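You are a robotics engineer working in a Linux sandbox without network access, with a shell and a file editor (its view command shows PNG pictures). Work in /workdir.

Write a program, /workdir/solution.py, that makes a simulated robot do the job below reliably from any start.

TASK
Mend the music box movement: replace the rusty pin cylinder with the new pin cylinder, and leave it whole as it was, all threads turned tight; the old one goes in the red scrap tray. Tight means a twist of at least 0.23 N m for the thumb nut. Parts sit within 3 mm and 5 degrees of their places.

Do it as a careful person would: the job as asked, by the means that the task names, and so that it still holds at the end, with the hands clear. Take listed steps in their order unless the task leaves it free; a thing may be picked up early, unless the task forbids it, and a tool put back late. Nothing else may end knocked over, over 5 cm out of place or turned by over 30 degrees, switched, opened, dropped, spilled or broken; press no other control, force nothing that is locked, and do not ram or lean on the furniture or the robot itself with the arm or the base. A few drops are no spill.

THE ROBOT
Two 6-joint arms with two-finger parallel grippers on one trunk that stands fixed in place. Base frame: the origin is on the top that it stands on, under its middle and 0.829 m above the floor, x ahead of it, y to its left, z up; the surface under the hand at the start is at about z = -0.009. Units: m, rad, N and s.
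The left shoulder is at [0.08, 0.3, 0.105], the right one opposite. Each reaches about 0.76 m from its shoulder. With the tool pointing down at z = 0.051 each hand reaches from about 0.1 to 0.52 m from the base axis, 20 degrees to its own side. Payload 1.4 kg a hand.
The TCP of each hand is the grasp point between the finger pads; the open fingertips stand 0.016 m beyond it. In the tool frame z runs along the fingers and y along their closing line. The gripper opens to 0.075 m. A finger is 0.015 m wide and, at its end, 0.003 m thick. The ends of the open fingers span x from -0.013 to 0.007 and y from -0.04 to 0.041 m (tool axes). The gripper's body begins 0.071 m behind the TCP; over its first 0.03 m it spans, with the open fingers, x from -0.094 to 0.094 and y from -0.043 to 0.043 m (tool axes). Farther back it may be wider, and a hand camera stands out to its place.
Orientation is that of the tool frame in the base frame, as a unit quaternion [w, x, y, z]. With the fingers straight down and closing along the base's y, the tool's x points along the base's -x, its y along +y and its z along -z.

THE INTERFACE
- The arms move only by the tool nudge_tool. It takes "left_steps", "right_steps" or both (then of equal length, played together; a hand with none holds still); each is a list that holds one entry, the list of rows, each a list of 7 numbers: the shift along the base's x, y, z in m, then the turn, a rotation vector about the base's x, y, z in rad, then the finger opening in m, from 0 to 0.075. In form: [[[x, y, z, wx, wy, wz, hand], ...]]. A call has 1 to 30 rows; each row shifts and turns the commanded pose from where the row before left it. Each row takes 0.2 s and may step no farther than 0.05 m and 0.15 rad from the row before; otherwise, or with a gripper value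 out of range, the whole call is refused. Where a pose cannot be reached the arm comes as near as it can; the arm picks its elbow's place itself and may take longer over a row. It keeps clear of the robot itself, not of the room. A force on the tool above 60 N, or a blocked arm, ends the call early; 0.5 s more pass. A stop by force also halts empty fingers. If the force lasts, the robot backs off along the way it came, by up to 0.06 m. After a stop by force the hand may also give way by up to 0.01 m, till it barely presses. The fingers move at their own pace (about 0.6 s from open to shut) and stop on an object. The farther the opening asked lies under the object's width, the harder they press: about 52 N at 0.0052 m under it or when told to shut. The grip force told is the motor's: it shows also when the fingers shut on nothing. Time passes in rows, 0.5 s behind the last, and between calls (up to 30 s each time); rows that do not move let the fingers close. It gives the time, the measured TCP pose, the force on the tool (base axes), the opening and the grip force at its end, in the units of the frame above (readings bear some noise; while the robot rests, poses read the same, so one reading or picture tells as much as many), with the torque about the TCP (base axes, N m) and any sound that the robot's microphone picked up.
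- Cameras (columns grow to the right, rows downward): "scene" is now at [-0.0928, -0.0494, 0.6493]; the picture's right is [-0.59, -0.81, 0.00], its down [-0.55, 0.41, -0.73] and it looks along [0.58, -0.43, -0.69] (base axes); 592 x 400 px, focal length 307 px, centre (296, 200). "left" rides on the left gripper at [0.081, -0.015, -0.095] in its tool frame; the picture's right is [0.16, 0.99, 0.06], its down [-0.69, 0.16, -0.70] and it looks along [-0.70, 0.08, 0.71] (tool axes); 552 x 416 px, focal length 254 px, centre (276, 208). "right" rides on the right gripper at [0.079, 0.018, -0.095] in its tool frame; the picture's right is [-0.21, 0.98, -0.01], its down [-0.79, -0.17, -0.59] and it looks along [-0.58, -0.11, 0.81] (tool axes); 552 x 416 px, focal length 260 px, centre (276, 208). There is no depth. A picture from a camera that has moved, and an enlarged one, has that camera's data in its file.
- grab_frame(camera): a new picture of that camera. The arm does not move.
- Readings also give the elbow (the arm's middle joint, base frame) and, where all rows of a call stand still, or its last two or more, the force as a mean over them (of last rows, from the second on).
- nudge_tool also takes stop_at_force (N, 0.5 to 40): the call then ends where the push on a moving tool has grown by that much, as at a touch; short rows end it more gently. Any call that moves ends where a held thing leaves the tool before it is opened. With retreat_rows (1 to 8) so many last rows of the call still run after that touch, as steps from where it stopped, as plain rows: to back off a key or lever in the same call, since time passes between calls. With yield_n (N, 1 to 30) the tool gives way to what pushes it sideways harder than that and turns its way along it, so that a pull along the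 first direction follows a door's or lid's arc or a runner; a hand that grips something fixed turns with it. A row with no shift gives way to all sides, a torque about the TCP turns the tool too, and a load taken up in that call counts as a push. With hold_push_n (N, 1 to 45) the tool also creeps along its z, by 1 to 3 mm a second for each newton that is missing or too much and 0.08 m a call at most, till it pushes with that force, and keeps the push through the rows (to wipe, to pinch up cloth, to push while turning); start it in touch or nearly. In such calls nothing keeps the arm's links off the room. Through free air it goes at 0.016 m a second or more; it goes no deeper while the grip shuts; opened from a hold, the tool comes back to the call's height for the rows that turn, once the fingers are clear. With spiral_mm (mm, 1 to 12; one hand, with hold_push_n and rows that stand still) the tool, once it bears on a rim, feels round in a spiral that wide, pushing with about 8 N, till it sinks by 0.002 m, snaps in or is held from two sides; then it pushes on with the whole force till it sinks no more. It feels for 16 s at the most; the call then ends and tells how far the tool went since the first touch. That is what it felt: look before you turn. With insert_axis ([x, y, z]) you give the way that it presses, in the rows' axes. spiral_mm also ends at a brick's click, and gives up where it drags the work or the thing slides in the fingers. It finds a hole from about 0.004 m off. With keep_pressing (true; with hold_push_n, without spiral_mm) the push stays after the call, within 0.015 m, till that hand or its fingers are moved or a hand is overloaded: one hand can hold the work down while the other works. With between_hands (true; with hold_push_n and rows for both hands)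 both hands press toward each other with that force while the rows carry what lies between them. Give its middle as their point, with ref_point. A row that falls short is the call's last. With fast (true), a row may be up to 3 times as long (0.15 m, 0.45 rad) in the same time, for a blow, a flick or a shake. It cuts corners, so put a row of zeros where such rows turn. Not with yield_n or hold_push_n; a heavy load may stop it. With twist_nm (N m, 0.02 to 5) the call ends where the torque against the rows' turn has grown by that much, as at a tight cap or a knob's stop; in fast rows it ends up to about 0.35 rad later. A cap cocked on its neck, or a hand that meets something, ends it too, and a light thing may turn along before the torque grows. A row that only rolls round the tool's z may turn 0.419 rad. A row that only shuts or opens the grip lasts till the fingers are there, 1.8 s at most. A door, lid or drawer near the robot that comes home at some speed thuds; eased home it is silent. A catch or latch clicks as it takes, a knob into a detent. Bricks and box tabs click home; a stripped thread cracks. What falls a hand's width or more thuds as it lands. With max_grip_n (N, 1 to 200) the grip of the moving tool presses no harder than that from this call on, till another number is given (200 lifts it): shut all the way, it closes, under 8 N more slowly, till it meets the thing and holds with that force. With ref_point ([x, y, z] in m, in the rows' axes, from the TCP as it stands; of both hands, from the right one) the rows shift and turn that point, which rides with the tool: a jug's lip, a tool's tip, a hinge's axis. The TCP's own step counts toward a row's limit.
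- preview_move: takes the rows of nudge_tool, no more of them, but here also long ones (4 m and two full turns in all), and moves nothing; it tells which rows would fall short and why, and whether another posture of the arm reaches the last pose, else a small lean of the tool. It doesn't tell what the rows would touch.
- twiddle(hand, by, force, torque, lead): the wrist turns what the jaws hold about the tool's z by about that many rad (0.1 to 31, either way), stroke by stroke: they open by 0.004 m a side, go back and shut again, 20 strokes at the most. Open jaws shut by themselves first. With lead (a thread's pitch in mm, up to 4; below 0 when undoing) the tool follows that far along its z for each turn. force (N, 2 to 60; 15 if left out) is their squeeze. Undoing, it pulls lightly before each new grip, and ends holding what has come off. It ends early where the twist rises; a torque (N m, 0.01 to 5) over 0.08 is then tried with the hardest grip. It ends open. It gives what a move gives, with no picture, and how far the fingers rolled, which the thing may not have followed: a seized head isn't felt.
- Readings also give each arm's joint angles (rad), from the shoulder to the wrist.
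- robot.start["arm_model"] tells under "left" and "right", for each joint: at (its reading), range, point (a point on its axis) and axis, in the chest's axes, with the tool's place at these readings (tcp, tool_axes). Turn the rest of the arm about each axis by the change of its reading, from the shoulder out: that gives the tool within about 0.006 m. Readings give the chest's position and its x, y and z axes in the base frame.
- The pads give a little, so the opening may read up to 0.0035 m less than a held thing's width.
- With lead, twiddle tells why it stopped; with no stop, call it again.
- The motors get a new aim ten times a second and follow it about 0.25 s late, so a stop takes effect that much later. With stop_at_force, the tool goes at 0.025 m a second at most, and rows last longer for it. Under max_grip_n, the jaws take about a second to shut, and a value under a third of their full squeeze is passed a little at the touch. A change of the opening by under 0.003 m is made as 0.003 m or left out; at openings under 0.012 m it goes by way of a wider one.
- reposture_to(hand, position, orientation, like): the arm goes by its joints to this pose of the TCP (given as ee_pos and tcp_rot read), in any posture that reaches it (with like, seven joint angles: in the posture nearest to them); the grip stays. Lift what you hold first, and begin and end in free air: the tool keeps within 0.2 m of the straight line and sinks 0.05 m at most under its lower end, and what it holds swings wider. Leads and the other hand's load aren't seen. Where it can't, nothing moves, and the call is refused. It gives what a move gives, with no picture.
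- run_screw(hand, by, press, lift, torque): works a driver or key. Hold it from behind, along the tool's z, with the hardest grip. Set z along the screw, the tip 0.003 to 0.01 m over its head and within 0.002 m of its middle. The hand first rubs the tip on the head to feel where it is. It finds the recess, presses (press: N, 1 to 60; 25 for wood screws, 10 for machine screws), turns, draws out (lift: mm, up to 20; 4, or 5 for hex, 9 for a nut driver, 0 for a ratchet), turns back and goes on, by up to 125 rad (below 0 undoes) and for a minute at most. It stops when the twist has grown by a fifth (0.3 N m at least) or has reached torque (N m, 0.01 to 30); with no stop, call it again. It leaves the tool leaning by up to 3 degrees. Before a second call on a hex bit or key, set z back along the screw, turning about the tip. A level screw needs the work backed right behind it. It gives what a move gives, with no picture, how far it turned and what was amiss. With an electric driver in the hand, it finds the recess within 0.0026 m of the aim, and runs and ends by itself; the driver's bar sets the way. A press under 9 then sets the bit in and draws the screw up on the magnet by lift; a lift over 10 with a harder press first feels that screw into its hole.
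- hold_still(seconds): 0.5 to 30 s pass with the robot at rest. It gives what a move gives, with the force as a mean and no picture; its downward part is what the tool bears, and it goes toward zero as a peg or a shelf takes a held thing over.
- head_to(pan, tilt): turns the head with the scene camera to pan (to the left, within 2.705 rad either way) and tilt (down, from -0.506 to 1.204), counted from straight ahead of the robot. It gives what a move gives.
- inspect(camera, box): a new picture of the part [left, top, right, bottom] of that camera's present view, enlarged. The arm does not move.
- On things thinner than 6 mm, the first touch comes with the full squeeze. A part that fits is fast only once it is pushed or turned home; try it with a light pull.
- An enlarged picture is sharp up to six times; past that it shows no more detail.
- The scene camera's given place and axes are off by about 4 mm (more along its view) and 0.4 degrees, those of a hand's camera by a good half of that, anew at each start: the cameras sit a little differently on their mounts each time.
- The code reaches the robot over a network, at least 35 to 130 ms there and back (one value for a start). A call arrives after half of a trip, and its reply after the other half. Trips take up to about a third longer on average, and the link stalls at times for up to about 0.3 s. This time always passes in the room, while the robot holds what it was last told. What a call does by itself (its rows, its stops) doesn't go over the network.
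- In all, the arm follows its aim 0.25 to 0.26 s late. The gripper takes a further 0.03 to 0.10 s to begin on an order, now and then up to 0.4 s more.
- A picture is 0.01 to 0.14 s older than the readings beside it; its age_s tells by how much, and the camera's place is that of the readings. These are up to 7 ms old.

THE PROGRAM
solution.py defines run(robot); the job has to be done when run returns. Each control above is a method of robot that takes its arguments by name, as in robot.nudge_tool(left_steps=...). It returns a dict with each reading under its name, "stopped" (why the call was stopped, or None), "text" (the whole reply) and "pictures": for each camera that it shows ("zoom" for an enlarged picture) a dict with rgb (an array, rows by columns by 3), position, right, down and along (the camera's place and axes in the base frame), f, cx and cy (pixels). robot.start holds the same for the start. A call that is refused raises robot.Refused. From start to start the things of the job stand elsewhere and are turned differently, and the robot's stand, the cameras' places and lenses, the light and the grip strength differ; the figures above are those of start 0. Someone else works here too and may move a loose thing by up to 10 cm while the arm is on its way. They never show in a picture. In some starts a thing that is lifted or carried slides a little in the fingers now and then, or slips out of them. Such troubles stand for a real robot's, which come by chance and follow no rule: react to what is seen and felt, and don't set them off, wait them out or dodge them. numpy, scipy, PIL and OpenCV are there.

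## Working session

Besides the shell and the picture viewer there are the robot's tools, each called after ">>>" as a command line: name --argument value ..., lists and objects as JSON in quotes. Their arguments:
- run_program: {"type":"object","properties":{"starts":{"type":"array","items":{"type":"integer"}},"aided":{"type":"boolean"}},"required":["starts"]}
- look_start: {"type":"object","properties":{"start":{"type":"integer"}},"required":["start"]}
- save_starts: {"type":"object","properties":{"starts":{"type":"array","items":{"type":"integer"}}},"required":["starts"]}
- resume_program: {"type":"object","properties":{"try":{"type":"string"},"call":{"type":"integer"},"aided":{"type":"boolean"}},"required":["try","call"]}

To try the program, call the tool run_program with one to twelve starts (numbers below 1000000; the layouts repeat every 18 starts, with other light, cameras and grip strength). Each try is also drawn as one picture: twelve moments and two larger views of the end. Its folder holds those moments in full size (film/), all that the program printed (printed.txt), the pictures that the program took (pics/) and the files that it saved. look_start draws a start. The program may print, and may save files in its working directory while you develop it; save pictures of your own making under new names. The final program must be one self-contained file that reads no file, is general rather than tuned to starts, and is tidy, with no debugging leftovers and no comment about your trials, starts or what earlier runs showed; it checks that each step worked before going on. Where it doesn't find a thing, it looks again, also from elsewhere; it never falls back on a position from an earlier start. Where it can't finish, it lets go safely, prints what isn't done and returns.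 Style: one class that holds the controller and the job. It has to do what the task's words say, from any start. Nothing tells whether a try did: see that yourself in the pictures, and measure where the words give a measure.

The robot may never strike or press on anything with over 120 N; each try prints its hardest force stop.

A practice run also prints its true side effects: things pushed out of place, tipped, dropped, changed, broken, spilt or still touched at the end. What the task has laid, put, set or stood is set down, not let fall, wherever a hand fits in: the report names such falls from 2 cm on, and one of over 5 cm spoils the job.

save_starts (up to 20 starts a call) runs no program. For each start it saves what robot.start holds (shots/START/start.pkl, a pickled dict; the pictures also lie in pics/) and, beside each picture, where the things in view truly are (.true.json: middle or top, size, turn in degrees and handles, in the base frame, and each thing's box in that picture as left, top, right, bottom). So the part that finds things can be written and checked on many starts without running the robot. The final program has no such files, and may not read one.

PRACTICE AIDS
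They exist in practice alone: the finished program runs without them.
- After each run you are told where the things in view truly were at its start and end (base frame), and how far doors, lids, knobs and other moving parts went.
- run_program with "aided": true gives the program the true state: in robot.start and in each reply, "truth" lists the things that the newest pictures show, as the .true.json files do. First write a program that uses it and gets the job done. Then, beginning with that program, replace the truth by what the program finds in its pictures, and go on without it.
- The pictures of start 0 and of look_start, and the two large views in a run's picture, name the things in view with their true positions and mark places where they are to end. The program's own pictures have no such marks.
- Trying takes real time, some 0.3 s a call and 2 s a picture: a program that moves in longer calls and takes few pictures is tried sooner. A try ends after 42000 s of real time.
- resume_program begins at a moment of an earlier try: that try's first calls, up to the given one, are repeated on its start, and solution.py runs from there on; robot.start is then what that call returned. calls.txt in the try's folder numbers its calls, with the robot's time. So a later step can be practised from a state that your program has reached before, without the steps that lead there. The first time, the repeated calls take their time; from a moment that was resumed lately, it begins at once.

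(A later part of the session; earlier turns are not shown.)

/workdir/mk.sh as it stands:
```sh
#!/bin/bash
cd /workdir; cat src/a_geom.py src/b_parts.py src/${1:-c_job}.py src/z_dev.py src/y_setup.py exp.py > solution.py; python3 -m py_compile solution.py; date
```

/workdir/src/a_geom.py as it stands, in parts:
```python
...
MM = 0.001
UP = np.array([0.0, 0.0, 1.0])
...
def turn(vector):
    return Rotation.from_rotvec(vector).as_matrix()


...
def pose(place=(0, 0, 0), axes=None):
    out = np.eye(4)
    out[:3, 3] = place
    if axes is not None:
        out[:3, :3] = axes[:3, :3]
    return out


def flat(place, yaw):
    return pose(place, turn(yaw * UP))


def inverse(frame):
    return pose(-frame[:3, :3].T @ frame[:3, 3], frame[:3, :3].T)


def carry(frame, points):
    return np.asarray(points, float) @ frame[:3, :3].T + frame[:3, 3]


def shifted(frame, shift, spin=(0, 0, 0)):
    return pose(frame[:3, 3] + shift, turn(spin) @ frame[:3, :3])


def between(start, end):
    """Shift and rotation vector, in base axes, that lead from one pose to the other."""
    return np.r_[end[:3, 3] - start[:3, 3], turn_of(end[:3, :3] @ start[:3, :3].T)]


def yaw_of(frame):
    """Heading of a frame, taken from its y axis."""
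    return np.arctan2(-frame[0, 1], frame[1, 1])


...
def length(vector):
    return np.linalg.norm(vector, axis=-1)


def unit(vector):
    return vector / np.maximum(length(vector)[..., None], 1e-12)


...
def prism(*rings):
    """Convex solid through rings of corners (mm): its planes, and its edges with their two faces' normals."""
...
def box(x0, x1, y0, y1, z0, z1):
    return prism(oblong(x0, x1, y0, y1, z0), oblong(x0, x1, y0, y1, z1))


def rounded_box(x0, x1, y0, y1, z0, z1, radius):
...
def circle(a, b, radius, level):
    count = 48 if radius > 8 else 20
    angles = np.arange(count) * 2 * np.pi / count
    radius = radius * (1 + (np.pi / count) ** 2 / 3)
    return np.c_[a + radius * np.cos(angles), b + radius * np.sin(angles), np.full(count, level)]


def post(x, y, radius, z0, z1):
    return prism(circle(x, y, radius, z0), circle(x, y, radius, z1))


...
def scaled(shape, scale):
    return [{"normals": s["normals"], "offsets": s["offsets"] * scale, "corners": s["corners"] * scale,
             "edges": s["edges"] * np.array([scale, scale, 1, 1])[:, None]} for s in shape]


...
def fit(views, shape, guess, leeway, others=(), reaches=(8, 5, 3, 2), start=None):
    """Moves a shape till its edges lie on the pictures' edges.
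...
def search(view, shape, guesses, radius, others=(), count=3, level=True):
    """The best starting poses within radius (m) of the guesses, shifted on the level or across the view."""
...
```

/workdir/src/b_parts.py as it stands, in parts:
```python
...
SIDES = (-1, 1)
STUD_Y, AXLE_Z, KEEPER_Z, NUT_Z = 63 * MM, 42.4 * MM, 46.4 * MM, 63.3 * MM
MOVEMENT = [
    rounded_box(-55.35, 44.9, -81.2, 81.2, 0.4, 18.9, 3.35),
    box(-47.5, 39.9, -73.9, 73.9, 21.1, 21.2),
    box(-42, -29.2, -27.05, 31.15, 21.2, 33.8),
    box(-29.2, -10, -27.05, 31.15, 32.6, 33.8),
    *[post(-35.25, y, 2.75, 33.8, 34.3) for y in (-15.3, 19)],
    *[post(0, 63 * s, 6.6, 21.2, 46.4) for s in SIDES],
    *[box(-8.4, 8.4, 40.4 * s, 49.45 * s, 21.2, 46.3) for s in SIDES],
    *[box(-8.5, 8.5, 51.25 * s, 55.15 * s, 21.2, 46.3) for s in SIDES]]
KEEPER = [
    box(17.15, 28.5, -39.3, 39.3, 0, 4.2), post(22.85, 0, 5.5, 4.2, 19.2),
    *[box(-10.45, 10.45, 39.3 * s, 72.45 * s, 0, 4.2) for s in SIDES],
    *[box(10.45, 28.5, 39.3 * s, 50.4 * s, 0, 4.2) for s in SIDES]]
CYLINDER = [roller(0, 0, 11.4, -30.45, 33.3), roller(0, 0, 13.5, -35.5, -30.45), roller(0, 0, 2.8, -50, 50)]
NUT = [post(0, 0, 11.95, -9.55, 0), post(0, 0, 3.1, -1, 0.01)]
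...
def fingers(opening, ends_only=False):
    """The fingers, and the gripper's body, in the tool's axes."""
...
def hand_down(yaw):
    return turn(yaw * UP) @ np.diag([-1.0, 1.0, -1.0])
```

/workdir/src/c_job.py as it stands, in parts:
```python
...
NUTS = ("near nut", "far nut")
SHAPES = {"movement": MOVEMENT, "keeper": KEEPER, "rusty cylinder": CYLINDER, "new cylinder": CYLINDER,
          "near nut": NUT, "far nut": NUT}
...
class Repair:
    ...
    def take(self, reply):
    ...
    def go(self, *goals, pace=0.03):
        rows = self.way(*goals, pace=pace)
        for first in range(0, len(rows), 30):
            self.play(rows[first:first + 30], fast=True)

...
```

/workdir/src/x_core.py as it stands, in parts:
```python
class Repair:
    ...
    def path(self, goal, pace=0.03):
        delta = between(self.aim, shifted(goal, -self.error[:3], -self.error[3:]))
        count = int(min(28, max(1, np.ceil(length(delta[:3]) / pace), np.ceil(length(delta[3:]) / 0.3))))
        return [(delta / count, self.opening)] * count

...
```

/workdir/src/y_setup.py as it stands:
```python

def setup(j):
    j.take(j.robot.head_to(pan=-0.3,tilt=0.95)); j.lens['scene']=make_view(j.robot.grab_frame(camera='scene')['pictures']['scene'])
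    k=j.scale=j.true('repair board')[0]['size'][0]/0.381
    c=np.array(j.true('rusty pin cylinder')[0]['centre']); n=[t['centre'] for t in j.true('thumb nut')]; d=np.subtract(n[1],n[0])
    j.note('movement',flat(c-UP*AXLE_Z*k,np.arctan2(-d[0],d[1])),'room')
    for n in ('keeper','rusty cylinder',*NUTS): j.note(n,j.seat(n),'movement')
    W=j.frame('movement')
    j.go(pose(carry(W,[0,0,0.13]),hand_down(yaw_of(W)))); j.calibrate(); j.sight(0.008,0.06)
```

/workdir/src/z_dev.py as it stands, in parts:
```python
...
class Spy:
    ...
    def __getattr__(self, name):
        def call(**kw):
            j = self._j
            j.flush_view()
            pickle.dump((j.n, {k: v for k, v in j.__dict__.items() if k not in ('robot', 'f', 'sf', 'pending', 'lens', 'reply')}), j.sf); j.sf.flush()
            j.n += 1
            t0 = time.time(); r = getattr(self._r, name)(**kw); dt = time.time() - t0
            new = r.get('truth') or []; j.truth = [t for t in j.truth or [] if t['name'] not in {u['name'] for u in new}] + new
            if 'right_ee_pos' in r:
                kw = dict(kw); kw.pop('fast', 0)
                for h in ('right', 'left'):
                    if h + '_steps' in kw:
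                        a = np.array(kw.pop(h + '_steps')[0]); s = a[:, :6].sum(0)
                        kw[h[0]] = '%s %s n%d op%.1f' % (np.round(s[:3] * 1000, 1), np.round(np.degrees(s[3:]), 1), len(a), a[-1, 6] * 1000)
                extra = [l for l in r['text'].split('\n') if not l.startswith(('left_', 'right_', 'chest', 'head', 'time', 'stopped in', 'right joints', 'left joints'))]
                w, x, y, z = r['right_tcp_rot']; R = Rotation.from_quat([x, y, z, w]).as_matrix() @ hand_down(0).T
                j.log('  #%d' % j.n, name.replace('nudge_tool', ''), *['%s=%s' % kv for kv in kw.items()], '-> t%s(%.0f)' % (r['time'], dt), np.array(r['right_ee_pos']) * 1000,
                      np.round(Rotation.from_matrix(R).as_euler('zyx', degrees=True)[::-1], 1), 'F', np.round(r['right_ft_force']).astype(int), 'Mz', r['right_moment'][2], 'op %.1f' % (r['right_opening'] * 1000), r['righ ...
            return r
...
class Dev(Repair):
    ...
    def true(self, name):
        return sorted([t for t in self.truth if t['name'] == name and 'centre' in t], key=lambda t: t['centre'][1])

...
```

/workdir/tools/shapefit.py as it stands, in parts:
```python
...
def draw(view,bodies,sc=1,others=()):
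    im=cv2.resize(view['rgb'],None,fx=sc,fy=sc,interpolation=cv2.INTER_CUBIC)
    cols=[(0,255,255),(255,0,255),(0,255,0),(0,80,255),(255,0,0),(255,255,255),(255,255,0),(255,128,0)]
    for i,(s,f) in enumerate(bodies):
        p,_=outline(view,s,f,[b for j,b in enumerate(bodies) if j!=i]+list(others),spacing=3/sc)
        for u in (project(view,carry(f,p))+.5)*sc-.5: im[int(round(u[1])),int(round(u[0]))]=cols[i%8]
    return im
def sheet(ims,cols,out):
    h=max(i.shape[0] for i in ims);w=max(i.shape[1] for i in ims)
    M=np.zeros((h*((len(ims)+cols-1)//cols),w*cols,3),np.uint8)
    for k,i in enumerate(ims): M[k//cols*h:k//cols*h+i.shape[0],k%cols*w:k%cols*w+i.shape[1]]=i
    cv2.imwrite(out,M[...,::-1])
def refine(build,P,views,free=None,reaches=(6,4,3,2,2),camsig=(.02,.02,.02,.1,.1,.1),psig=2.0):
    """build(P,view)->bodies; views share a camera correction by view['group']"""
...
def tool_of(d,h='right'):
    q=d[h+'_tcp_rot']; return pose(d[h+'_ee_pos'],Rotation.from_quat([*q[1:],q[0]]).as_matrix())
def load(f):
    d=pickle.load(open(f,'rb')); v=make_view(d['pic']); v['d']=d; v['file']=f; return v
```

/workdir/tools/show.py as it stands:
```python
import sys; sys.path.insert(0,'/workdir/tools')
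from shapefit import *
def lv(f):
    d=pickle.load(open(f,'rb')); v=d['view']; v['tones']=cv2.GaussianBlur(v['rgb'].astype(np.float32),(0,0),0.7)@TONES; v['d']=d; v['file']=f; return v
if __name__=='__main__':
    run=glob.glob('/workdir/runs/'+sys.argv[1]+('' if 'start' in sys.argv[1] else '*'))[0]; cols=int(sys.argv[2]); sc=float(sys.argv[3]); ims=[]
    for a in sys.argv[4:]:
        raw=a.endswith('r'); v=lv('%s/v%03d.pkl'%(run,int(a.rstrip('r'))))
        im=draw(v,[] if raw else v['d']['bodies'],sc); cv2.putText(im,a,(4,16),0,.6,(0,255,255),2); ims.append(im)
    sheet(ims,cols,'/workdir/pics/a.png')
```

View /workdir/pics/a.png

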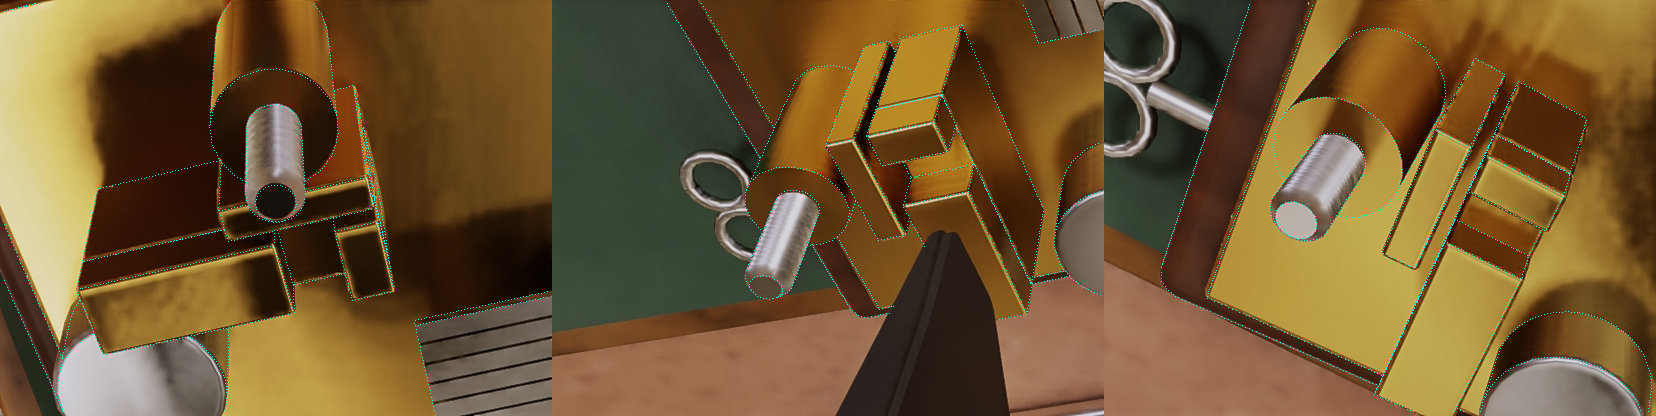

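```bash
cd /workdir && python3 - <<'EOF'
s=open('src/b_parts.py').read()
a=s.index('MOVEMENT = ['); b=s.index('CYLINDER = ')
s=s[:a]+'''MOVEMENT = [
    rounded_box(-55.35, 44.9, -81.2, 81.2, 0.4, 18.9, 3.35), box(-47.5, 39.9, -73.9, 73.9, 21.1, 21.2),  # base
    box(-41.9, -29.15, -27.1, 31, 21.2, 33.7), box(-29.15, -9.5, -27.1, 31, 32.5, 33.7),  # comb
    *[post(-35.25, y, 2.75, 33.7, 34.3) for y in (-15.3, 19)], post(27.3, -26, 11, 21.2, 34),  # screws, spring drum
    *[solid for s in SIDES for solid in (
        post(0, 63 * s, 6.65, 21.2, 46.2), post(0, 63 * s, 2.85, 46.2, 61.4),  # pillar, stud
        box(-8.35, 26.6, 40.4 * s, 49.6 * s, 21.2, 39.6), box(-8.3, 8.3, 51.35 * s, 55.2 * s, 21.2, 45.9),  # bearing
        box(-8.35, -3.45, 40.4 * s, 49.6 * s, 39.6, 45.9), box(3.45, 26.6, 40.4 * s, 49.6 * s, 39.6, 45.9))]]
KEEPER = [
    box(17.15, 28.5, -39.3, 39.3, 0, 4.2), post(22.85, 0, 5.5, 4.2, 19.2),
    *[solid for s in SIDES for solid in (
        box(-10.45, 10.45, 39.3 * s, 72.45 * s, 0, 4.2), box(10.45, 28.5, 39.3 * s, 50.4 * s, 0, 4.2),
        post(0, 63 * s, 3.7, 3, 4.21))]]
'''+s[b:]
s=s.replace("post(0, 63 * s, 2.85, 46.2, 61.4),  # pillar, stud","  # pillar and stud\n        prism(*[circle(0, 63 * s, r, z) for r, z in ((2.85, 46.2), (2.85, 60.8), (1.95, 62.35))]),").replace("46.2),   # pillar","46.2),  # pillar")
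open('src/b_parts.py','w').write(s)
EOF
cat > tools/lib.py <<'EOF'
import sys,glob,pickle,json,time; sys.path.insert(0,'/workdir/tools')
from show import *
exec(open('/workdir/src/b_parts.py').read()); exec(open('/workdir/src/c_job.py').read())
def bodies(v,but=()):
    d=v['d']; return [(scaled(SHAPES[n],d['scale']),f) for n,f in d['at'].items() if n not in but and n in SHAPES]+[(fingers(d['opening']),d['tool'])]
EOF
cat > /tmp/b1.py <<'EOF'
import sys; sys.path.insert(0,'/workdir/tools')
from lib import *
fs=['runs/016_start4/v%03d.pkl'%n for n in (5,7,48,92,100,108,110,112,114,116,128)]+['runs/018_start4/v%03d.pkl'%n for n in (135,139)]
def m0(v,sh,known,lee,oth):
    st=search(v,sh,[known],3*lee[0],oth,level=False)
    return max((fit([v],sh,known,lee,oth,start=s) for s in st),key=lambda p:p[1])
def m1(v,sh,known,lee,oth):
    ray=unit(known[:3,3]-v['camera'][:3,3])
    st=search(v,sh,[shifted(known,d*lee[0]*ray) for d in (-2,-1,0,1,2)],3*lee[0],oth,count=3,level=False)
    f=max((fit([v],sh,known,lee,oth,(8,5,3),start=s) for s in st),key=lambda p:p[1])[0]
    return fit([v],sh,known,lee,oth,(5,3,2),start=f)
def m2(v,sh,known,lee,oth):
    ray=unit(known[:3,3]-v['camera'][:3,3])
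    st=search(v,sh,[shifted(known,d*lee[0]*ray) for d in (-2,-1,0,1,2)],3*lee[0],oth,count=3,level=False)
    f=max((fit([v],sh,known,lee,oth,r,start=s) for s,r in zip([st[0]]+st,[(16,12,8,5,3)]+[(8,5,3)]*3)),key=lambda p:p[1])[0]
    return fit([v],sh,known,lee,oth,(8,5,3,2),start=f)
rng=np.random.default_rng(0); T=np.zeros(3)
for f in fs:
    v=lv(f); sh=scaled(MOVEMENT,v['d']['scale']); lee=np.repeat([.004,.015],3); K=v['d']['at']['movement']
    W,s=m2(v,sh,K,lee,bodies(v,['movement'])); res=[[],[],[]]
    for i in range(8):
        G=shifted(W,rng.uniform(-.007,.007,3),rng.uniform(-.03,.03,3))
        oth=[(a,G@inverse(K)@b if length((inverse(K)@b)[[0,2],3]-[0,.053])<.015 else b) for a,b in bodies(v,['movement'])]
        for j,m in enumerate((m0,m1,m2)):
            t=time.time(); F,su=m(v,sh,G,lee,oth); T[j]+=time.time()-t; res[j].append(length(between(W,F)[:3])<.0006)
    print(f[-7:],'%.2f'%s,[sum(r) for r in res],end='; ')
print(T/8/len(fs))
EOF
python3 /tmp/b1.py | sed 's/np.int64//g'
```

```text
005.pkl 0.77 [(7), (8), (8)]; 007.pkl 0.71 [(4), (8), (8)]; 048.pkl 0.72 [(5), (6), (6)]; 092.pkl 0.75 [(5), (8), (8)]; 100.pkl 0.72 [(4), (8), (8)]; 108.pkl 0.73 [(7), (8), (8)]; 110.pkl 0.75 [(7), (8), (8)]; 112.pkl 0.75 [(7), (8), (8)]; 114.pkl 0.75 [(7), (8), (8)]; 116.pkl 0.74 [(7), (8), (8)]; 128.pkl 0.73 [(8), (8), (8)]; 135.pkl 0.71 [(8), (8), (8)]; 139.pkl 0.71 [(7), (8), (8)]; [0.16 0.2  0.28]
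```

```bash
cd /workdir && ls runs/007_start0/*.pkl | xargs -n1 basename | tr '\n' ' '; cat > /tmp/v1.py <<'EOF'
import sys; sys.path.insert(0,'/workdir/tools')
from lib import *
ims=[]
for s in (0,11,16):
    fs=sorted(glob.glob(f'runs/007_start{s}/s*.pkl')); ims.append(load(fs[0])['rgb'][:,20:572])
for s,n in ((0,14),(11,14),(16,15)):
    ims.append(load(glob.glob(f'runs/007_start{s}/s0{n}*.pkl')[0])['rgb'])
sheet(ims,3,'pics/a.png')
EOF
python3 /tmp/v1.py
```

```text
s001_scene.pkl s002_sceneZ.pkl s003_sceneZ.pkl s004_right.pkl s005_rightZ.pkl s006_right.pkl s007_rightZ.pkl s008_right.pkl s009_right.pkl s010_right.pkl s011_right.pkl s012_right.pkl s013_right.pkl s014_right.pkl s015_rightZ.pkl s016_right.pkl s017_rightZ.pkl 
```

View /workdir/pics/a.png

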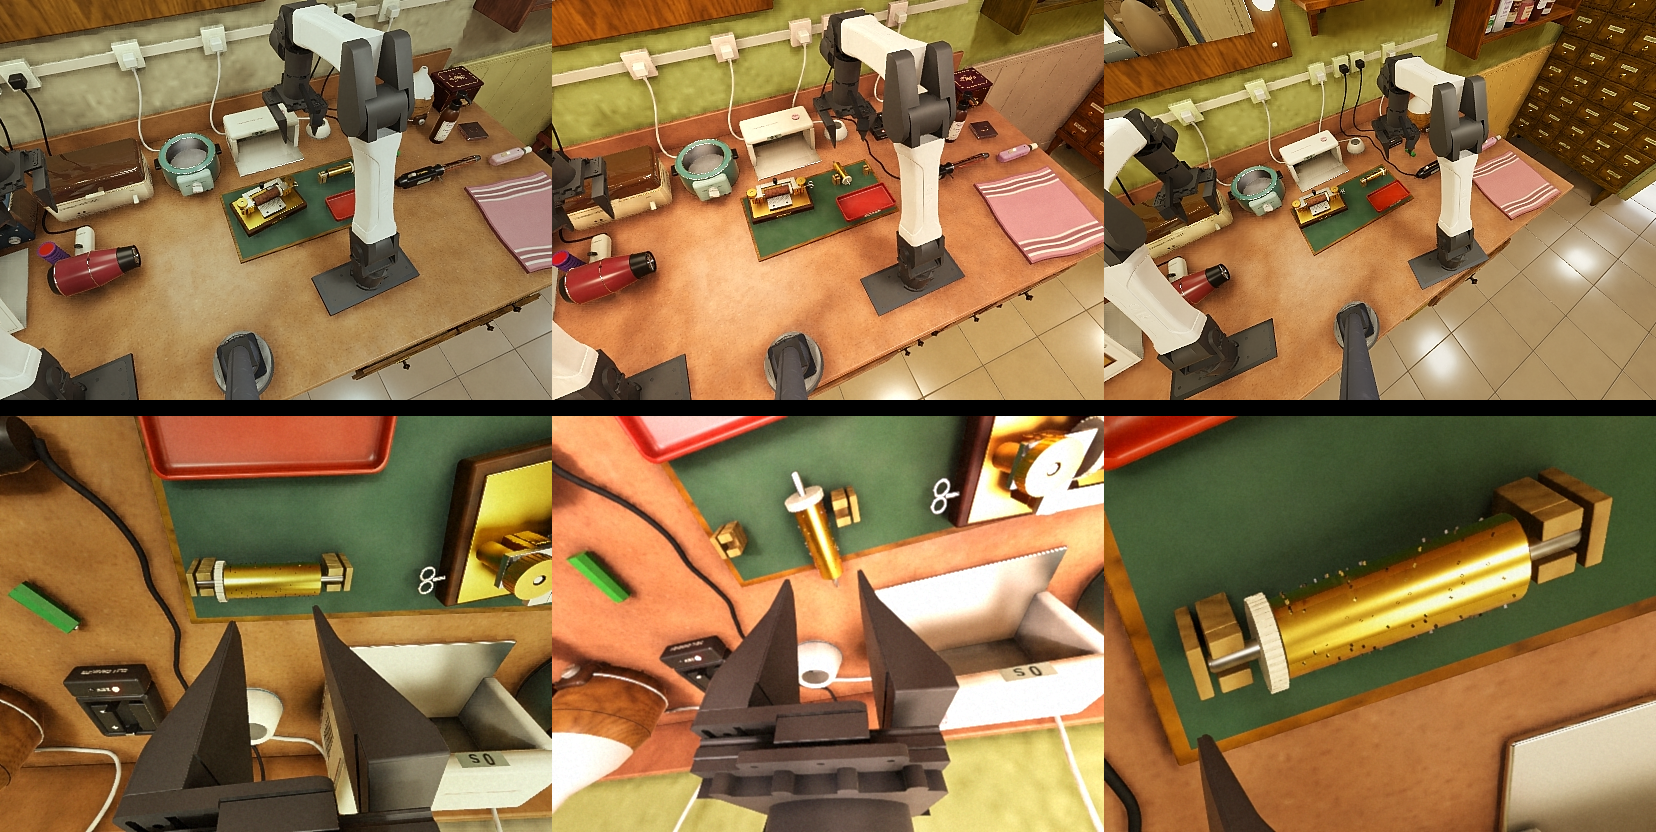

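>>> save_starts --starts '[18,19,20,21,22,23,24,25,26,27,28,29,30,31,32,33,34,35,37,47]'

```text
shots/18: start.pkl, pics/000_scene.true.json, pics/000_right.true.json, pics/000_left.true.json
shots/19: start.pkl, pics/000_scene.true.json, pics/000_right.true.json, pics/000_left.true.json
shots/20: start.pkl, pics/000_scene.true.json, pics/000_right.true.json, pics/000_left.true.json
shots/21: start.pkl, pics/000_scene.true.json, pics/000_right.true.json, pics/000_left.true.json
shots/22: start.pkl, pics/000_scene.true.json, pics/000_right.true.json, pics/000_left.true.json
shots/23: start.pkl, pics/000_scene.true.json, pics/000_right.true.json, pics/000_left.true.json
shots/24: start.pkl, pics/000_scene.true.json, pics/000_right.true.json, pics/000_left.true.json
shots/25: start.pkl, pics/000_scene.true.json, pics/000_right.true.json, pics/000_left.true.json
shots/26: start.pkl, pics/000_scene.true.json, pics/000_right.true.json, pics/000_left.true.json
shots/27: start.pkl, pics/000_scene.true.json, pics/000_right.true.json, pics/000_left.true.json
shots/28: start.pkl, pics/000_scene.true.json, pics/000_right.true.json, pics/000_left.true.json
shots/29: start.pkl, pics/000_scene.true.json, pics/000_right.true.json, pics/000_left.true.json
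shots/30: start.pkl, pics/000_scene.true.json, pics/000_right.true.json, pics/000_left.true.json
shots/31: start.pkl, pics/000_scene.true.json, pics/000_right.true.json, pics/000_left.true.json
shots/32: start.pkl, pics/000_scene.true.json, pics/000_right.true.json, pics/000_left.true.json
shots/33: start.pkl, pics/000_scene.true.json, pics/000_right.true.json, pics/000_left.true.json
shots/34: start.pkl, pics/000_scene.true.json, pics/000_right.true.json, pics/000_left.true.json
shots/35: start.pkl, pics/000_scene.true.json, pics/000_right.true.json, pics/000_left.true.json
start 37: the simulator could not run this start; take another
shots/47: start.pkl, pics/000_scene.true.json, pics/000_right.true.json, pics/000_left.true.json
```

```bash
cd /workdir && cat > tools/lay.py <<'EOF'
import json,glob,numpy as np,os,sys
for s in sorted(map(int,sys.argv[1:] or os.listdir('shots')),key=lambda s:(s%18,s)):
    T={}
    for f in glob.glob(f'shots/{s}/pics/*.true.json'):
        d=json.load(open(f)); d=d if isinstance(d,list) else d.get('things',d)
        for t in d:
            if 'centre' in t: T[t['name']]=t
    if 'repair board' not in T: print(s,'none'); continue
    b=T['repair board']; k=b['size'][0]/.381; a=np.radians(b['yaw']+90); R=np.array([[np.cos(a),np.sin(a),0],[-np.sin(a),np.cos(a),0],[0,0,1]])
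    o='%d k%.2f z%d'%(s,k,b['centre'][2]*1000)
    for n in ('new pin cylinder','red scrap tray'):
        if n in T:
            t=T[n]; o+=' | %d %d %d y%d'%(*np.round(R@np.subtract(t['centre'],b['centre'])/k*1000),t['yaw']-b['yaw'])
            if 'tray' in n: o+=' %dx%d'%tuple(np.round(np.array(t['size'][:2])/k*1000))
        else: o+=' | -'
    print(o)
EOF
python3 tools/lay.py
```

```text
0 k1.02 z8 | 48 -119 14 y0 | -
18 k1.02 z8 | 48 -119 14 y0 | -
19 k1.02 z11 | 49 -120 13 y0 | -
2 k1.01 z8 | 49 -119 13 y0 | -
20 k1.01 z8 | 49 -119 13 y0 | -
3 k1.03 z17 | 47 -120 13 y0 | -47 -116 -2 y0 126x77
21 k1.03 z17 | 47 -120 13 y0 | -47 -116 -2 y0 126x77
4 k0.99 z12 | 48 -119 13 y0 | -47 -116 -2 y0 134x76
22 k0.99 z12 | 48 -119 13 y0 | -47 -116 -2 y0 134x76
5 k1.02 z12 | 46 -119 13 y0 | -49 -115 -2 y0 146x77
23 k1.02 z12 | 46 -119 13 y0 | -49 -115 -2 y0 146x77
6 k0.97 z11 | 47 -119 13 y0 | -
24 k0.97 z11 | 47 -119 13 y0 | -
7 k1.00 z17 | 48 -118 13 y0 | -
25 k1.00 z17 | 48 -118 13 y0 | -
8 k1.00 z14 | 47 -119 13 y0 | -48 -117 -2 y0 135x69
26 k1.00 z14 | 47 -119 13 y0 | -48 -117 -2 y0 135x69
9 k1.01 z13 | 49 -119 13 y0 | -
27 k1.01 z13 | 49 -119 13 y0 | -
10 k1.04 z16 | 48 -118 13 y0 | -47 -116 -1 y0 125x67
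28 k1.04 z16 | 48 -118 13 y0 | -47 -116 -1 y0 125x67
11 k0.97 z12 | 69 -97 2 y-86 | -46 -116 -1 y0 144x78
29 k0.97 z12 | 69 -96 2 y-86 | -46 -116 -1 y0 144x78
47 k0.97 z12 | 69 -97 2 y-85 | -46 -116 -1 y0 144x78
12 k1.01 z15 | 47 -120 14 y0 | -48 -116 -2 y0 142x78
30 k1.01 z15 | 47 -120 14 y0 | -48 -116 -2 y0 142x78
13 k0.97 z11 | 47 -120 13 y0 | -
31 k0.97 z11 | 47 -120 13 y0 | -
14 k1.04 z18 | 47 -119 13 y0 | -48 -116 -2 y0 135x68
32 k1.04 z18 | 47 -119 13 y0 | -48 -116 -2 y0 135x68
15 k1.02 z17 | 49 -119 14 y0 | -47 -116 -1 y0 139x73
33 k1.02 z17 | 49 -119 14 y0 | -47 -116 -1 y0 139x73
16 none
34 none
17 k1.02 z11 | 47 -119 13 y0 | -48 -116 -2 y0 141x77
35 k1.02 z11 | 47 -119 13 y0 | -48 -116 -2 y0 141x77
```

```bash
cd /workdir && cat > /tmp/l2.py <<'EOF'
import json,glob,numpy as np,os,sys
for s in [0,19]+list(range(2,18)):
    T={}
    for f in glob.glob(f'shots/{s}/pics/*.true.json')+glob.glob(f'shots/{s+18}/pics/*.true.json'):
        d=json.load(open(f)); d=d if isinstance(d,list) else d.get('things',d)
        for t in d:
            if 'centre' in t: T[t['name']]=t
    if 'repair board' not in T: continue
    b=T['repair board']; a=np.radians(b['yaw']+90); R=np.array([[np.cos(a),np.sin(a),0],[-np.sin(a),np.cos(a),0],[0,0,1]])
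    o='%d (%d %d y%d)'%(s,b['centre'][0]*1000,b['centre'][1]*1000,b['yaw']+90)
    for n,t in T.items():
        if 'size' not in t or any(w in n for w in('cylinder','keeper','nut','board','tray','movement','cord','button','dial')): continue
        p=R@np.subtract(t['centre'],b['centre'])*1000; z=np.array(t['size'])*500; y=np.radians(t.get('yaw',0))-a
        hx=abs(np.cos(y))*z[0]+abs(np.sin(y))*z[1]; hy=abs(np.sin(y))*z[0]+abs(np.cos(y))*z[1]
        if abs(p[0])-hx<180 and abs(p[1])-hy<270 and p[2]+z[2]>45: o+=' | %s x%d..%d y%d..%d top%d'%(n[:8],p[0]-hx,p[0]+hx,p[1]-hy,p[1]+hy,p[2]+z[2]+9)
    print(o)
EOF
python3 /tmp/l2.py
```

```text
0 (286 -258 y-3) | nail lam x139..279 y-64..125 top96
19 (258 -326 y-9) | nail lam x139..279 y-64..125 top96
2 (326 -254 y4)
3 (338 -170 y4)
4 (331 -196 y8)
5 (323 -176 y-2)
6 (283 -249 y-11) | nail lam x140..280 y-64..125 top97
7 (291 -280 y-2) | nail lam x140..280 y-63..126 top96
8 (348 -174 y14)
9 (324 -258 y4)
10 (326 -215 y7)
11 (324 -180 y-1)
12 (306 -246 y-5) | nail lam x140..280 y-65..124 top96
13 (268 -307 y-7) | nail lam x140..280 y-66..123 top97
14 (334 -257 y4)
15 (338 -210 y11)
17 (328 -220 y7)
```

```bash
cd /workdir && cat > /tmp/f6.py <<'EOF'
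import sys; sys.path.insert(0,'/workdir/tools')
from lib import *
P=dict(X=100,Y=190.5,mx=94,my=184.5,cx=47.6,cy=-118.5,az=22.5,slot=3.45,fx=9,fy0=40.4,fy1=49.6,fz=26,wx=9,wy0=51.4,wy1=55.3,wz=26,ox=0,oy=0)
def board(P):
    g=type('o',(),P)
    S=[box(-g.X,g.X,-g.Y,g.Y,-7.5,-.5),box(-g.mx,g.mx,-g.my,g.my,-.1,0)]
    for s in(-1,1):
        S+=[box(g.cx-g.fx,g.cx+g.fx,g.cy+g.fy0*s,g.cy+g.fy1*s,0,g.az-2.8),*[box(g.cx+t*g.slot,g.cx+t*g.fx,g.cy+g.fy0*s,g.cy+g.fy1*s,g.az-2.8,g.fz) for t in(-1,1)],box(g.cx-g.wx,g.cx+g.wx,g.cy+g.wy0*s,g.cy+g.wy1*s,0,g.wz)]
    return S
V=[]
for s in (0,7,16):
    fs=sorted(glob.glob(f'runs/007_start{s}/s*.pkl')); T={t['name']:t for f in fs for t in load(f)['d']['truth'] if 'centre' in t}
    b=T['repair board']; k=b['size'][0]/.381; c=T['rusty pin cylinder']['centre']; B=flat([*b['centre'][:2],c[2]-AXLE_Z*k],np.radians(b['yaw']+90))
    n=sorted([t['centre'] for t in load(fs[0])['d']['truth'] if t['name']=='thumb nut'],key=lambda p:p[1]); d=np.subtract(n[1],n[0]); W=flat(np.array(c)-UP*AXLE_Z*k,np.arctan2(-d[0],d[1]))
    print(s,b['size'],(inverse(B)@W)[:3,3]/k*1000,np.degrees(yaw_of(W)-yaw_of(B)),carry(inverse(B),T['new pin cylinder']['centre'])/k*1000)
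    for i in (13,14,15,16):
        v=load(fs[i]); v['k']=k; v['camera']=inverse(B)@v['camera']; v['others']=[(fingers(v['d']['right_opening']),inverse(B)@tool_of(v['d'])),(scaled(MOVEMENT,k),inverse(B)@W)]; v['key']=s; v['group']=(s,(i-13)//2)
        if i%2:
            sh=scaled(board(P),k); st=search(v,sh,[flat([0,0,z],a) for a in(-.06,-.03,0,.03,.06) for z in(-.005,0,.005)],.025,v['others'])
            F,su=max((fit([v],sh,np.eye(4),[.01]*3+[.05]*3,v['others'],(12,8,5,3,2),start=x) for x in st),key=lambda x:x[1]); print(i,round(su,2),end=' ')
        v['camera']=inverse(F)@v['camera']; v['others'][0]=(v['others'][0][0],inverse(F)@v['others'][0][1]); V.append(v)
build=lambda P,v:[(scaled(board(P),v['k']),np.eye(4)),(scaled(CYLINDER,v['k']),pose(np.array([P['cx']+P['ox'],P['cy']+P['oy'],P['az']])*v['k']*MM))]
refine(build,P,V,free=[k for k in P if k not in('Y',)],reaches=(8,6,4,3,2,2),camsig=(.005,.005,.005,.02,.02,.02))
sheet([draw(V[i],build(P,V[i]),1,V[i]['others']) for i in (2,4,9)],3,'pics/a.png')
EOF
python3 /tmp/f6.py
```

```text
0 [0.388, 0.204, 0.035] [20.04 86.6   0.  ] 11.130102354155985 [  47.56 -119.44   22.76]
13 0.71 15 0.8 7 [0.381, 0.2, 0.034] [40.18 81.45  0.  ] 0.6360724683970802 [  48.16 -118.39   22.4 ]
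13 0.66 15 0.72 16 [0.373, 0.196, 0.034] [ 46.73 101.22   0.  ] -6.314100160497291 [  47.72 -118.53   21.97]
13 0.73 15 0.8 reach 8 support 0.733 med 0.23
reach 6 support 0.762 med 0.19
reach 4 support 0.776 med 0.18
reach 3 support 0.780 med 0.17
reach 2 support 0.780 med 0.16
reach 2 support 0.781 med 0.15
X=99.84?, mx=93.54?, my=184.22, cx=48.04?, cy=-119.38, az=22.05?, slot=3.32, fx=8.56, fy0=39.19, fy1=48.56, fz=26.33, wx=8.47, wy0=51.06, wy1=55.23, wz=26.41, ox=0.44, oy=0.08
```

View /workdir/pics/a.png

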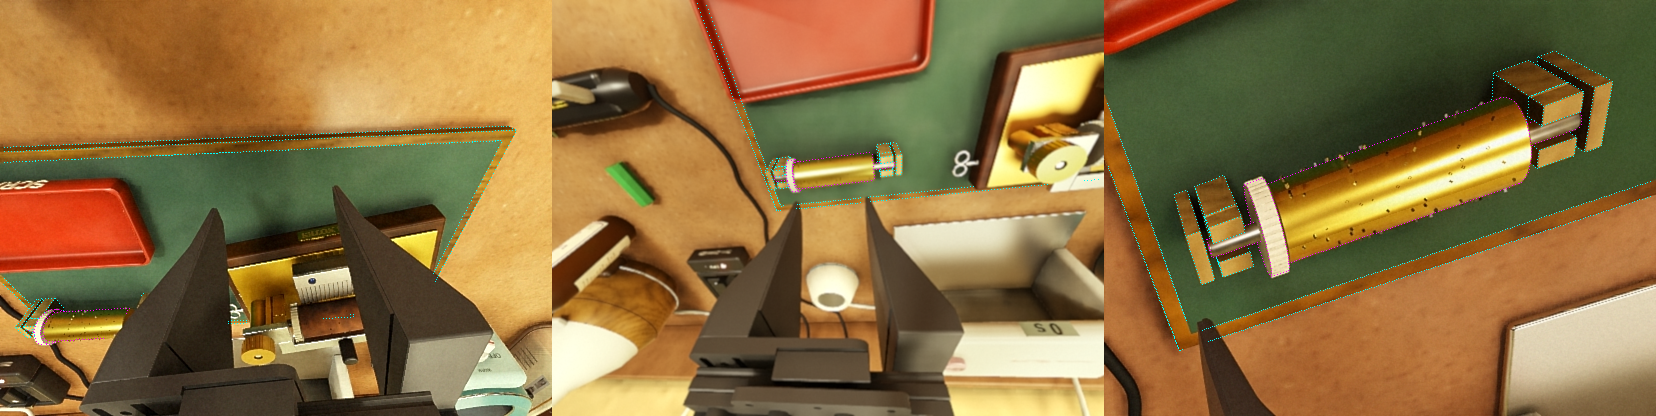

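```bash
cd /workdir && cat > exp.py <<'EOF'
def run(robot):
    j=Dev(robot); f=open('t.txt','w'); seen=set()
    for z in (0.015,0.06,0.11,0.13):
        for a in (-2.0,-1.5,0,1.5,2.0):
            o=''
            for r in (0.11,0.13,0.15,0.17,0.2,0.24,0.3,0.42,0.46,0.5,0.54):
                g=pose([0.06+r,-0.3,z],hand_down(a)); d=between(j.read,g)
                t=robot.preview_move(right_steps=[[[*map(float,d),0.05]]])['text']
                key=''.join(c for c in t if not c.isdigit())[:90]
                if key not in seen and len(seen)<4: seen.add(key); print(r,z,a,t[:420],file=f)
                o+=' x' if 'short' in t and 'no row' not in t.lower() else ' .'
            print(z,a,o,file=f,flush=True)
    j.go(pose([0.36,-0.3,0.2],hand_down(0))); print(j.reply['stopped'],j.reply['text'][:500],file=f,flush=True)
EOF
./mk.sh
```

```text
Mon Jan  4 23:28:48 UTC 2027
```

>>> run_program --starts '[19]' --aided true

```text
start 19: the program ran to its end; ended at 10 s after 221 calls; force stops 0; side effects: none; picture: runs/020_start19/film.png
truly, at the start (base frame, m): new pin cylinder middle [0.288, -0.454, 0.024], turned -99.0 degrees; bearing keeper middle [0.312, -0.234, 0.058], turned -112.0 degrees; thumb nut middle [0.327, -0.171, 0.059], turned -112.0 degrees; thumb nut middle [0.279, -0.29, 0.06], turned -162.0 degrees; rusty pin cylinder middle [0.303, -0.231, 0.044], turned -112.0 degrees; hot roller middle [0.391, 0.23, 0.023], turned 81.0 degrees; nail lamp middle [0.47, -0.329, 0.046], turned -99.0 degrees; cleaner start button middle [0.478, 0.308, 0.018], slid to -0.0 (shut 0.0, open 0.003); hair dryer switch middle [0.375, 0.175, 0.041], turned to -0.0 degrees (shut 0.0, open 50.0); music box movement middle [0.298, -0.229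, 0.033], turned -112.0 degrees; ultrasonic cleaner lid middle [0.556, 0.346, 0.092], turned to -0.0 degrees (shut 0.0, open 100.0); hair dryer middle [0.353, 0.145, 0.029], turned -99.0 degrees; repair board middle [0.258, -0.326, 0.011], turned -99.0 degrees; ultrasonic cleaner middle [0.552, 0.347, 0.041], turned -99.0 degrees; wax heat dial middle [0.406, -0.106, 0.033], turned to 0.0 degrees (shut 0.0, open 140.0); nail lamp cord middle [0.6, -0.27, 0.074]
truly, at the end (base frame, m): new pin cylinder middle [0.288, -0.454, 0.024], turned -99.0 degrees; bearing keeper middle [0.312, -0.234, 0.058], turned -112.0 degrees; thumb nut middle [0.327, -0.171, 0.059], turned -112.0 degrees; thumb nut middle [0.279, -0.29, 0.06], turned -162.0 degrees; rusty pin cylinder middle [0.303, -0.231, 0.044], turned -112.0 degrees; hot roller middle [0.391, 0.23, 0.023], turned 81.0 degrees; cleaner start button middle [0.478, 0.308, 0.018], slid to -0.0 (shut 0.0, open 0.003); hair dryer switch middle [0.375, 0.175, 0.041], turned to -0.0 degrees (shut 0.0, open 50.0); nail lamp middle [0.47, -0.329, 0.046], turned -99.0 degrees; ultrasonic cleaner lid middle [0.556, 0.346, 0.092], turned to -0.0 degrees (shut 0.0, open 100.0); music box movement middle [0.298, -0.229, 0.033], turned -112.0 degrees; hair dryer middle [0.353, 0.145, 0.029], turned -99.0 degrees; ultrasonic cleaner middle [0.552, 0.347, 0.041], turned -99.0 degrees; repair board middle [0.258, -0.326, 0.011], turned -99.0 degrees; wax heat dial middle [0.406, -0.106, 0.033], turned to 0.0 degrees (shut 0.0, open 140.0); music box leaflet middle [0.389, 0.515, 0.126], turned -99.0 degrees
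truly, parts that move: cleaner start button slides from 0 (shut) to 3 (open) mm: -0 at the start, -0 to -0 on the way, -0 at the end; hair dryer switch turns from 0 (shut) to 50 (open) degrees: -0 at the start, -0 to -0 on the way, -0 at the end; ultrasonic cleaner lid turns from 0 (shut) to 100 (open) degrees: -0 at the start, -0 to -0 on the way, -0 at the end; wax heat dial turns from 0 (shut) to 140 (open) degrees: 0 at the start, 0 to 0 on the way, 0 at the end
```

```bash
cd /workdir && grep -v '^left_\|^right_' runs/019*/t.txt; ./lg 019
```

```text
grep: runs/019*/t.txt: No such file or directory
ls: cannot access '/workdir/runs/019*': No such file or directory
./lg: line 4: /log.txt: No such file or directory
```

```bash
cd /workdir && grep -v '^left_\|^right_' runs/020*/t.txt; ./lg 020
```

```text
0.11 0.015 -2.0 right hand would fall short: row 1 (row 1: the arm would meet the robot's body; short by 0.028 m and 0.227 rad; no clear posture reaches the last pose from here; it does with the tool turned by [0.227, 0.471, 0.0] rad about the base axes)
0.15 0.015 -2.0 every row is in reach
0.54 0.015 -2.0 right hand would fall short: row 1 (row 1: joint 4 at its end (1 is at the shoulder); short by 0.029 m and 0.227 rad; no clear posture reaches the last pose from here; it does with the tool turned by [0.244, -0.105, 0.0] rad about the base axes)
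0.015 -2.0  x x . . . . . . . . x
0.015 -1.5  x . . . . . . . . . x
0.015 0  x x x . . . . . . x x
0.015 1.5  x . . . . . . . . . x
0.015 2.0  x x . . . . . . . . x
0.06 -2.0  x x . . . . . . . . x
0.06 -1.5  x . . . . . . . . x x
0.06 0  x x . . . . . . x x x
0.06 1.5  x . . . . . . . . x x
0.06 2.0  x x . . . . . . . . x
0.11 -2.0  x . . . . . . . . x x
0.11 -1.5  . . . . . . . . x x x
0.11 0  . . . . . . . x x x x
0.11 1.5  . . . . . . . . x x x
0.11 2.0  x . . . . . . . . x x
0.13 -2.0  x . . . . . . . x x x
0.13 -1.5  . . . . . . . . x x x
0.13 0  . . . . . . . x x x x
0.13 1.5  . . . . . . . . x x x
0.13 2.0  x . . . . . . . x x x
None time: 10.2
 #1 r=[-37.3 -4.5 75.7] [-0.5 -0.8 0.1] n3 op60.0 -> t10.2(1) [379.8 -296.3 153.8] [0.3 1.3 -0.2] F [0 0 -2] Mz -0.02 op 60.1 0.1 ['right hand out of reach approached as far as the arm can: row 2 (row 2: joint 4 at its end (1 is at the shoulder); short by 0.018 m and 0.0 rad)']
```

```bash
cd /workdir && cat > /tmp/l3.py <<'EOF'
import sys; sys.path.insert(0,'/workdir/tools')
from lib import *
for s in [0,19]+list(range(2,18)):
    N=[]
    for f in glob.glob(f'shots/{s}/pics/*.true.json')+glob.glob(f'shots/{s+18}/pics/*.true.json'):
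        d=json.load(open(f)); d=d if isinstance(d,list) else d.get('things',d)
        N+=[t['centre'] for t in d if t['name']=='thumb nut']
    n=np.array(max(N,key=lambda p:p[1])); print(s,np.round(n*1000).astype(int),'R%d L%d'%(1000*length(n[:2]-[.06,-.3]),1000*length(n[:2]-[.06,.3])),end='; ')
class R: start=pickle.load(open('shots/4/start.pkl','rb'))
j=Repair(R); A=j.arm
def fk(q):
    F=np.eye(4)
    for a,at,p,ax in zip(q,A['at'],A['point'],A['axis']): F=F@pose(p,turn(np.multiply(ax,a-at)))@pose(np.negative(p))
    return pose([0,0,.1051])@F@pose(A['tcp'],np.array(A['tool_axes']).T)
def ik(g):
    q=np.array(A['at']); q[6]=-yaw_of(g)
    for _ in range(30):
        j.take({**R.start,'right_joint angles':q}); q=q+0.6*np.linalg.pinv(j.jacobian)@between(fk(q),g)
    return q
print('\nq5 over limit (deg)')
for z in (.07,.09,.11,.13):
    for a in (0,1,1.57,2): print(z,a,[round(float(np.degrees(ik(pose([.06+r,-.3,z],hand_down(a)))[4]-1.536)),1) for r in (.2,.3,.36,.39,.42,.45,.48)])
EOF
python3 /tmp/l3.py
```

```text
0 [ 302 -108   58] R308 L474; 19 [ 327 -171   59] R296 L541; 2 [ 351 -123   56] R340 L513; 3 [370 -20  67] R417 L445; 4 [351 -48  61] R384 L453; 5 [378 -38  62] R412 L464; 6 [ 356 -115   58] R349 L509; 7 [ 336 -137   65] R320 L516; 8 [364 -39  64] R400 L455; 9 [ 356 -111   63] R351 L506; 10 [354 -76  68] R369 L477; 11 [378 -29  59] R417 L457; 12 [376 -82  64] R383 L495; 13 [ 325 -173   57] R293 L542; 14 [377 -92  68] R379 L504; 15 [341 -84  68] R354 L475; 16 [373  57  60] R474 L396; 17 [362 -91  60] R367 L494; 
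q5 over limit (deg)
0.07 0 [-25.0, -22.6, -17.0, -12.5, -6.0, 27.0, 10.8]
0.07 1 [-24.6, -23.7, -19.1, -15.5, -10.4, -2.5, 15.7]
0.07 1.57 [-23.5, -24.6, -21.2, -18.4, -14.4, -9.0, 0.3]
0.07 2 [-22.2, -25.1, -22.6, -20.3, -17.0, -12.6, -6.2]
0.09 0 [-20.3, -18.2, -12.6, -7.9, -0.6, 6.9, -1781.1]
0.09 1 [-19.8, -19.2, -14.7, -11.0, -5.6, 4.0, 5068.8]
0.09 1.57 [-18.7, -20.1, -16.9, -14.0, -9.9, -4.0, 8.8]
0.09 2 [-17.4, -20.5, -18.2, -15.9, -12.6, -8.0, -0.8]
0.11 0 [-15.7, -13.8, -8.0, -2.9, 6.2, 366.7, 30.2]
0.11 1 [-15.2, -14.8, -10.2, -6.3, -0.2, 8.6, -260.8]
0.11 1.57 [-14.1, -15.6, -12.4, -9.4, -5.1, 1.7, 9.7]
0.11 2 [-12.8, -16.0, -13.8, -11.4, -8.0, -3.0, 5.9]
0.13 0 [-11.2, -9.2, -3.1, 2.7, 16.7, 9.3, 32.3]
0.13 1 [-10.6, -10.2, -5.5, -1.2, 6.0, 34.0, -4256.1]
0.13 1.57 [-9.5, -11.1, -7.8, -4.7, 0.1, 8.7, 743.9]
0.13 2 [-8.2, -11.4, -9.2, -6.8, -3.1, 2.6, 31.2]
```

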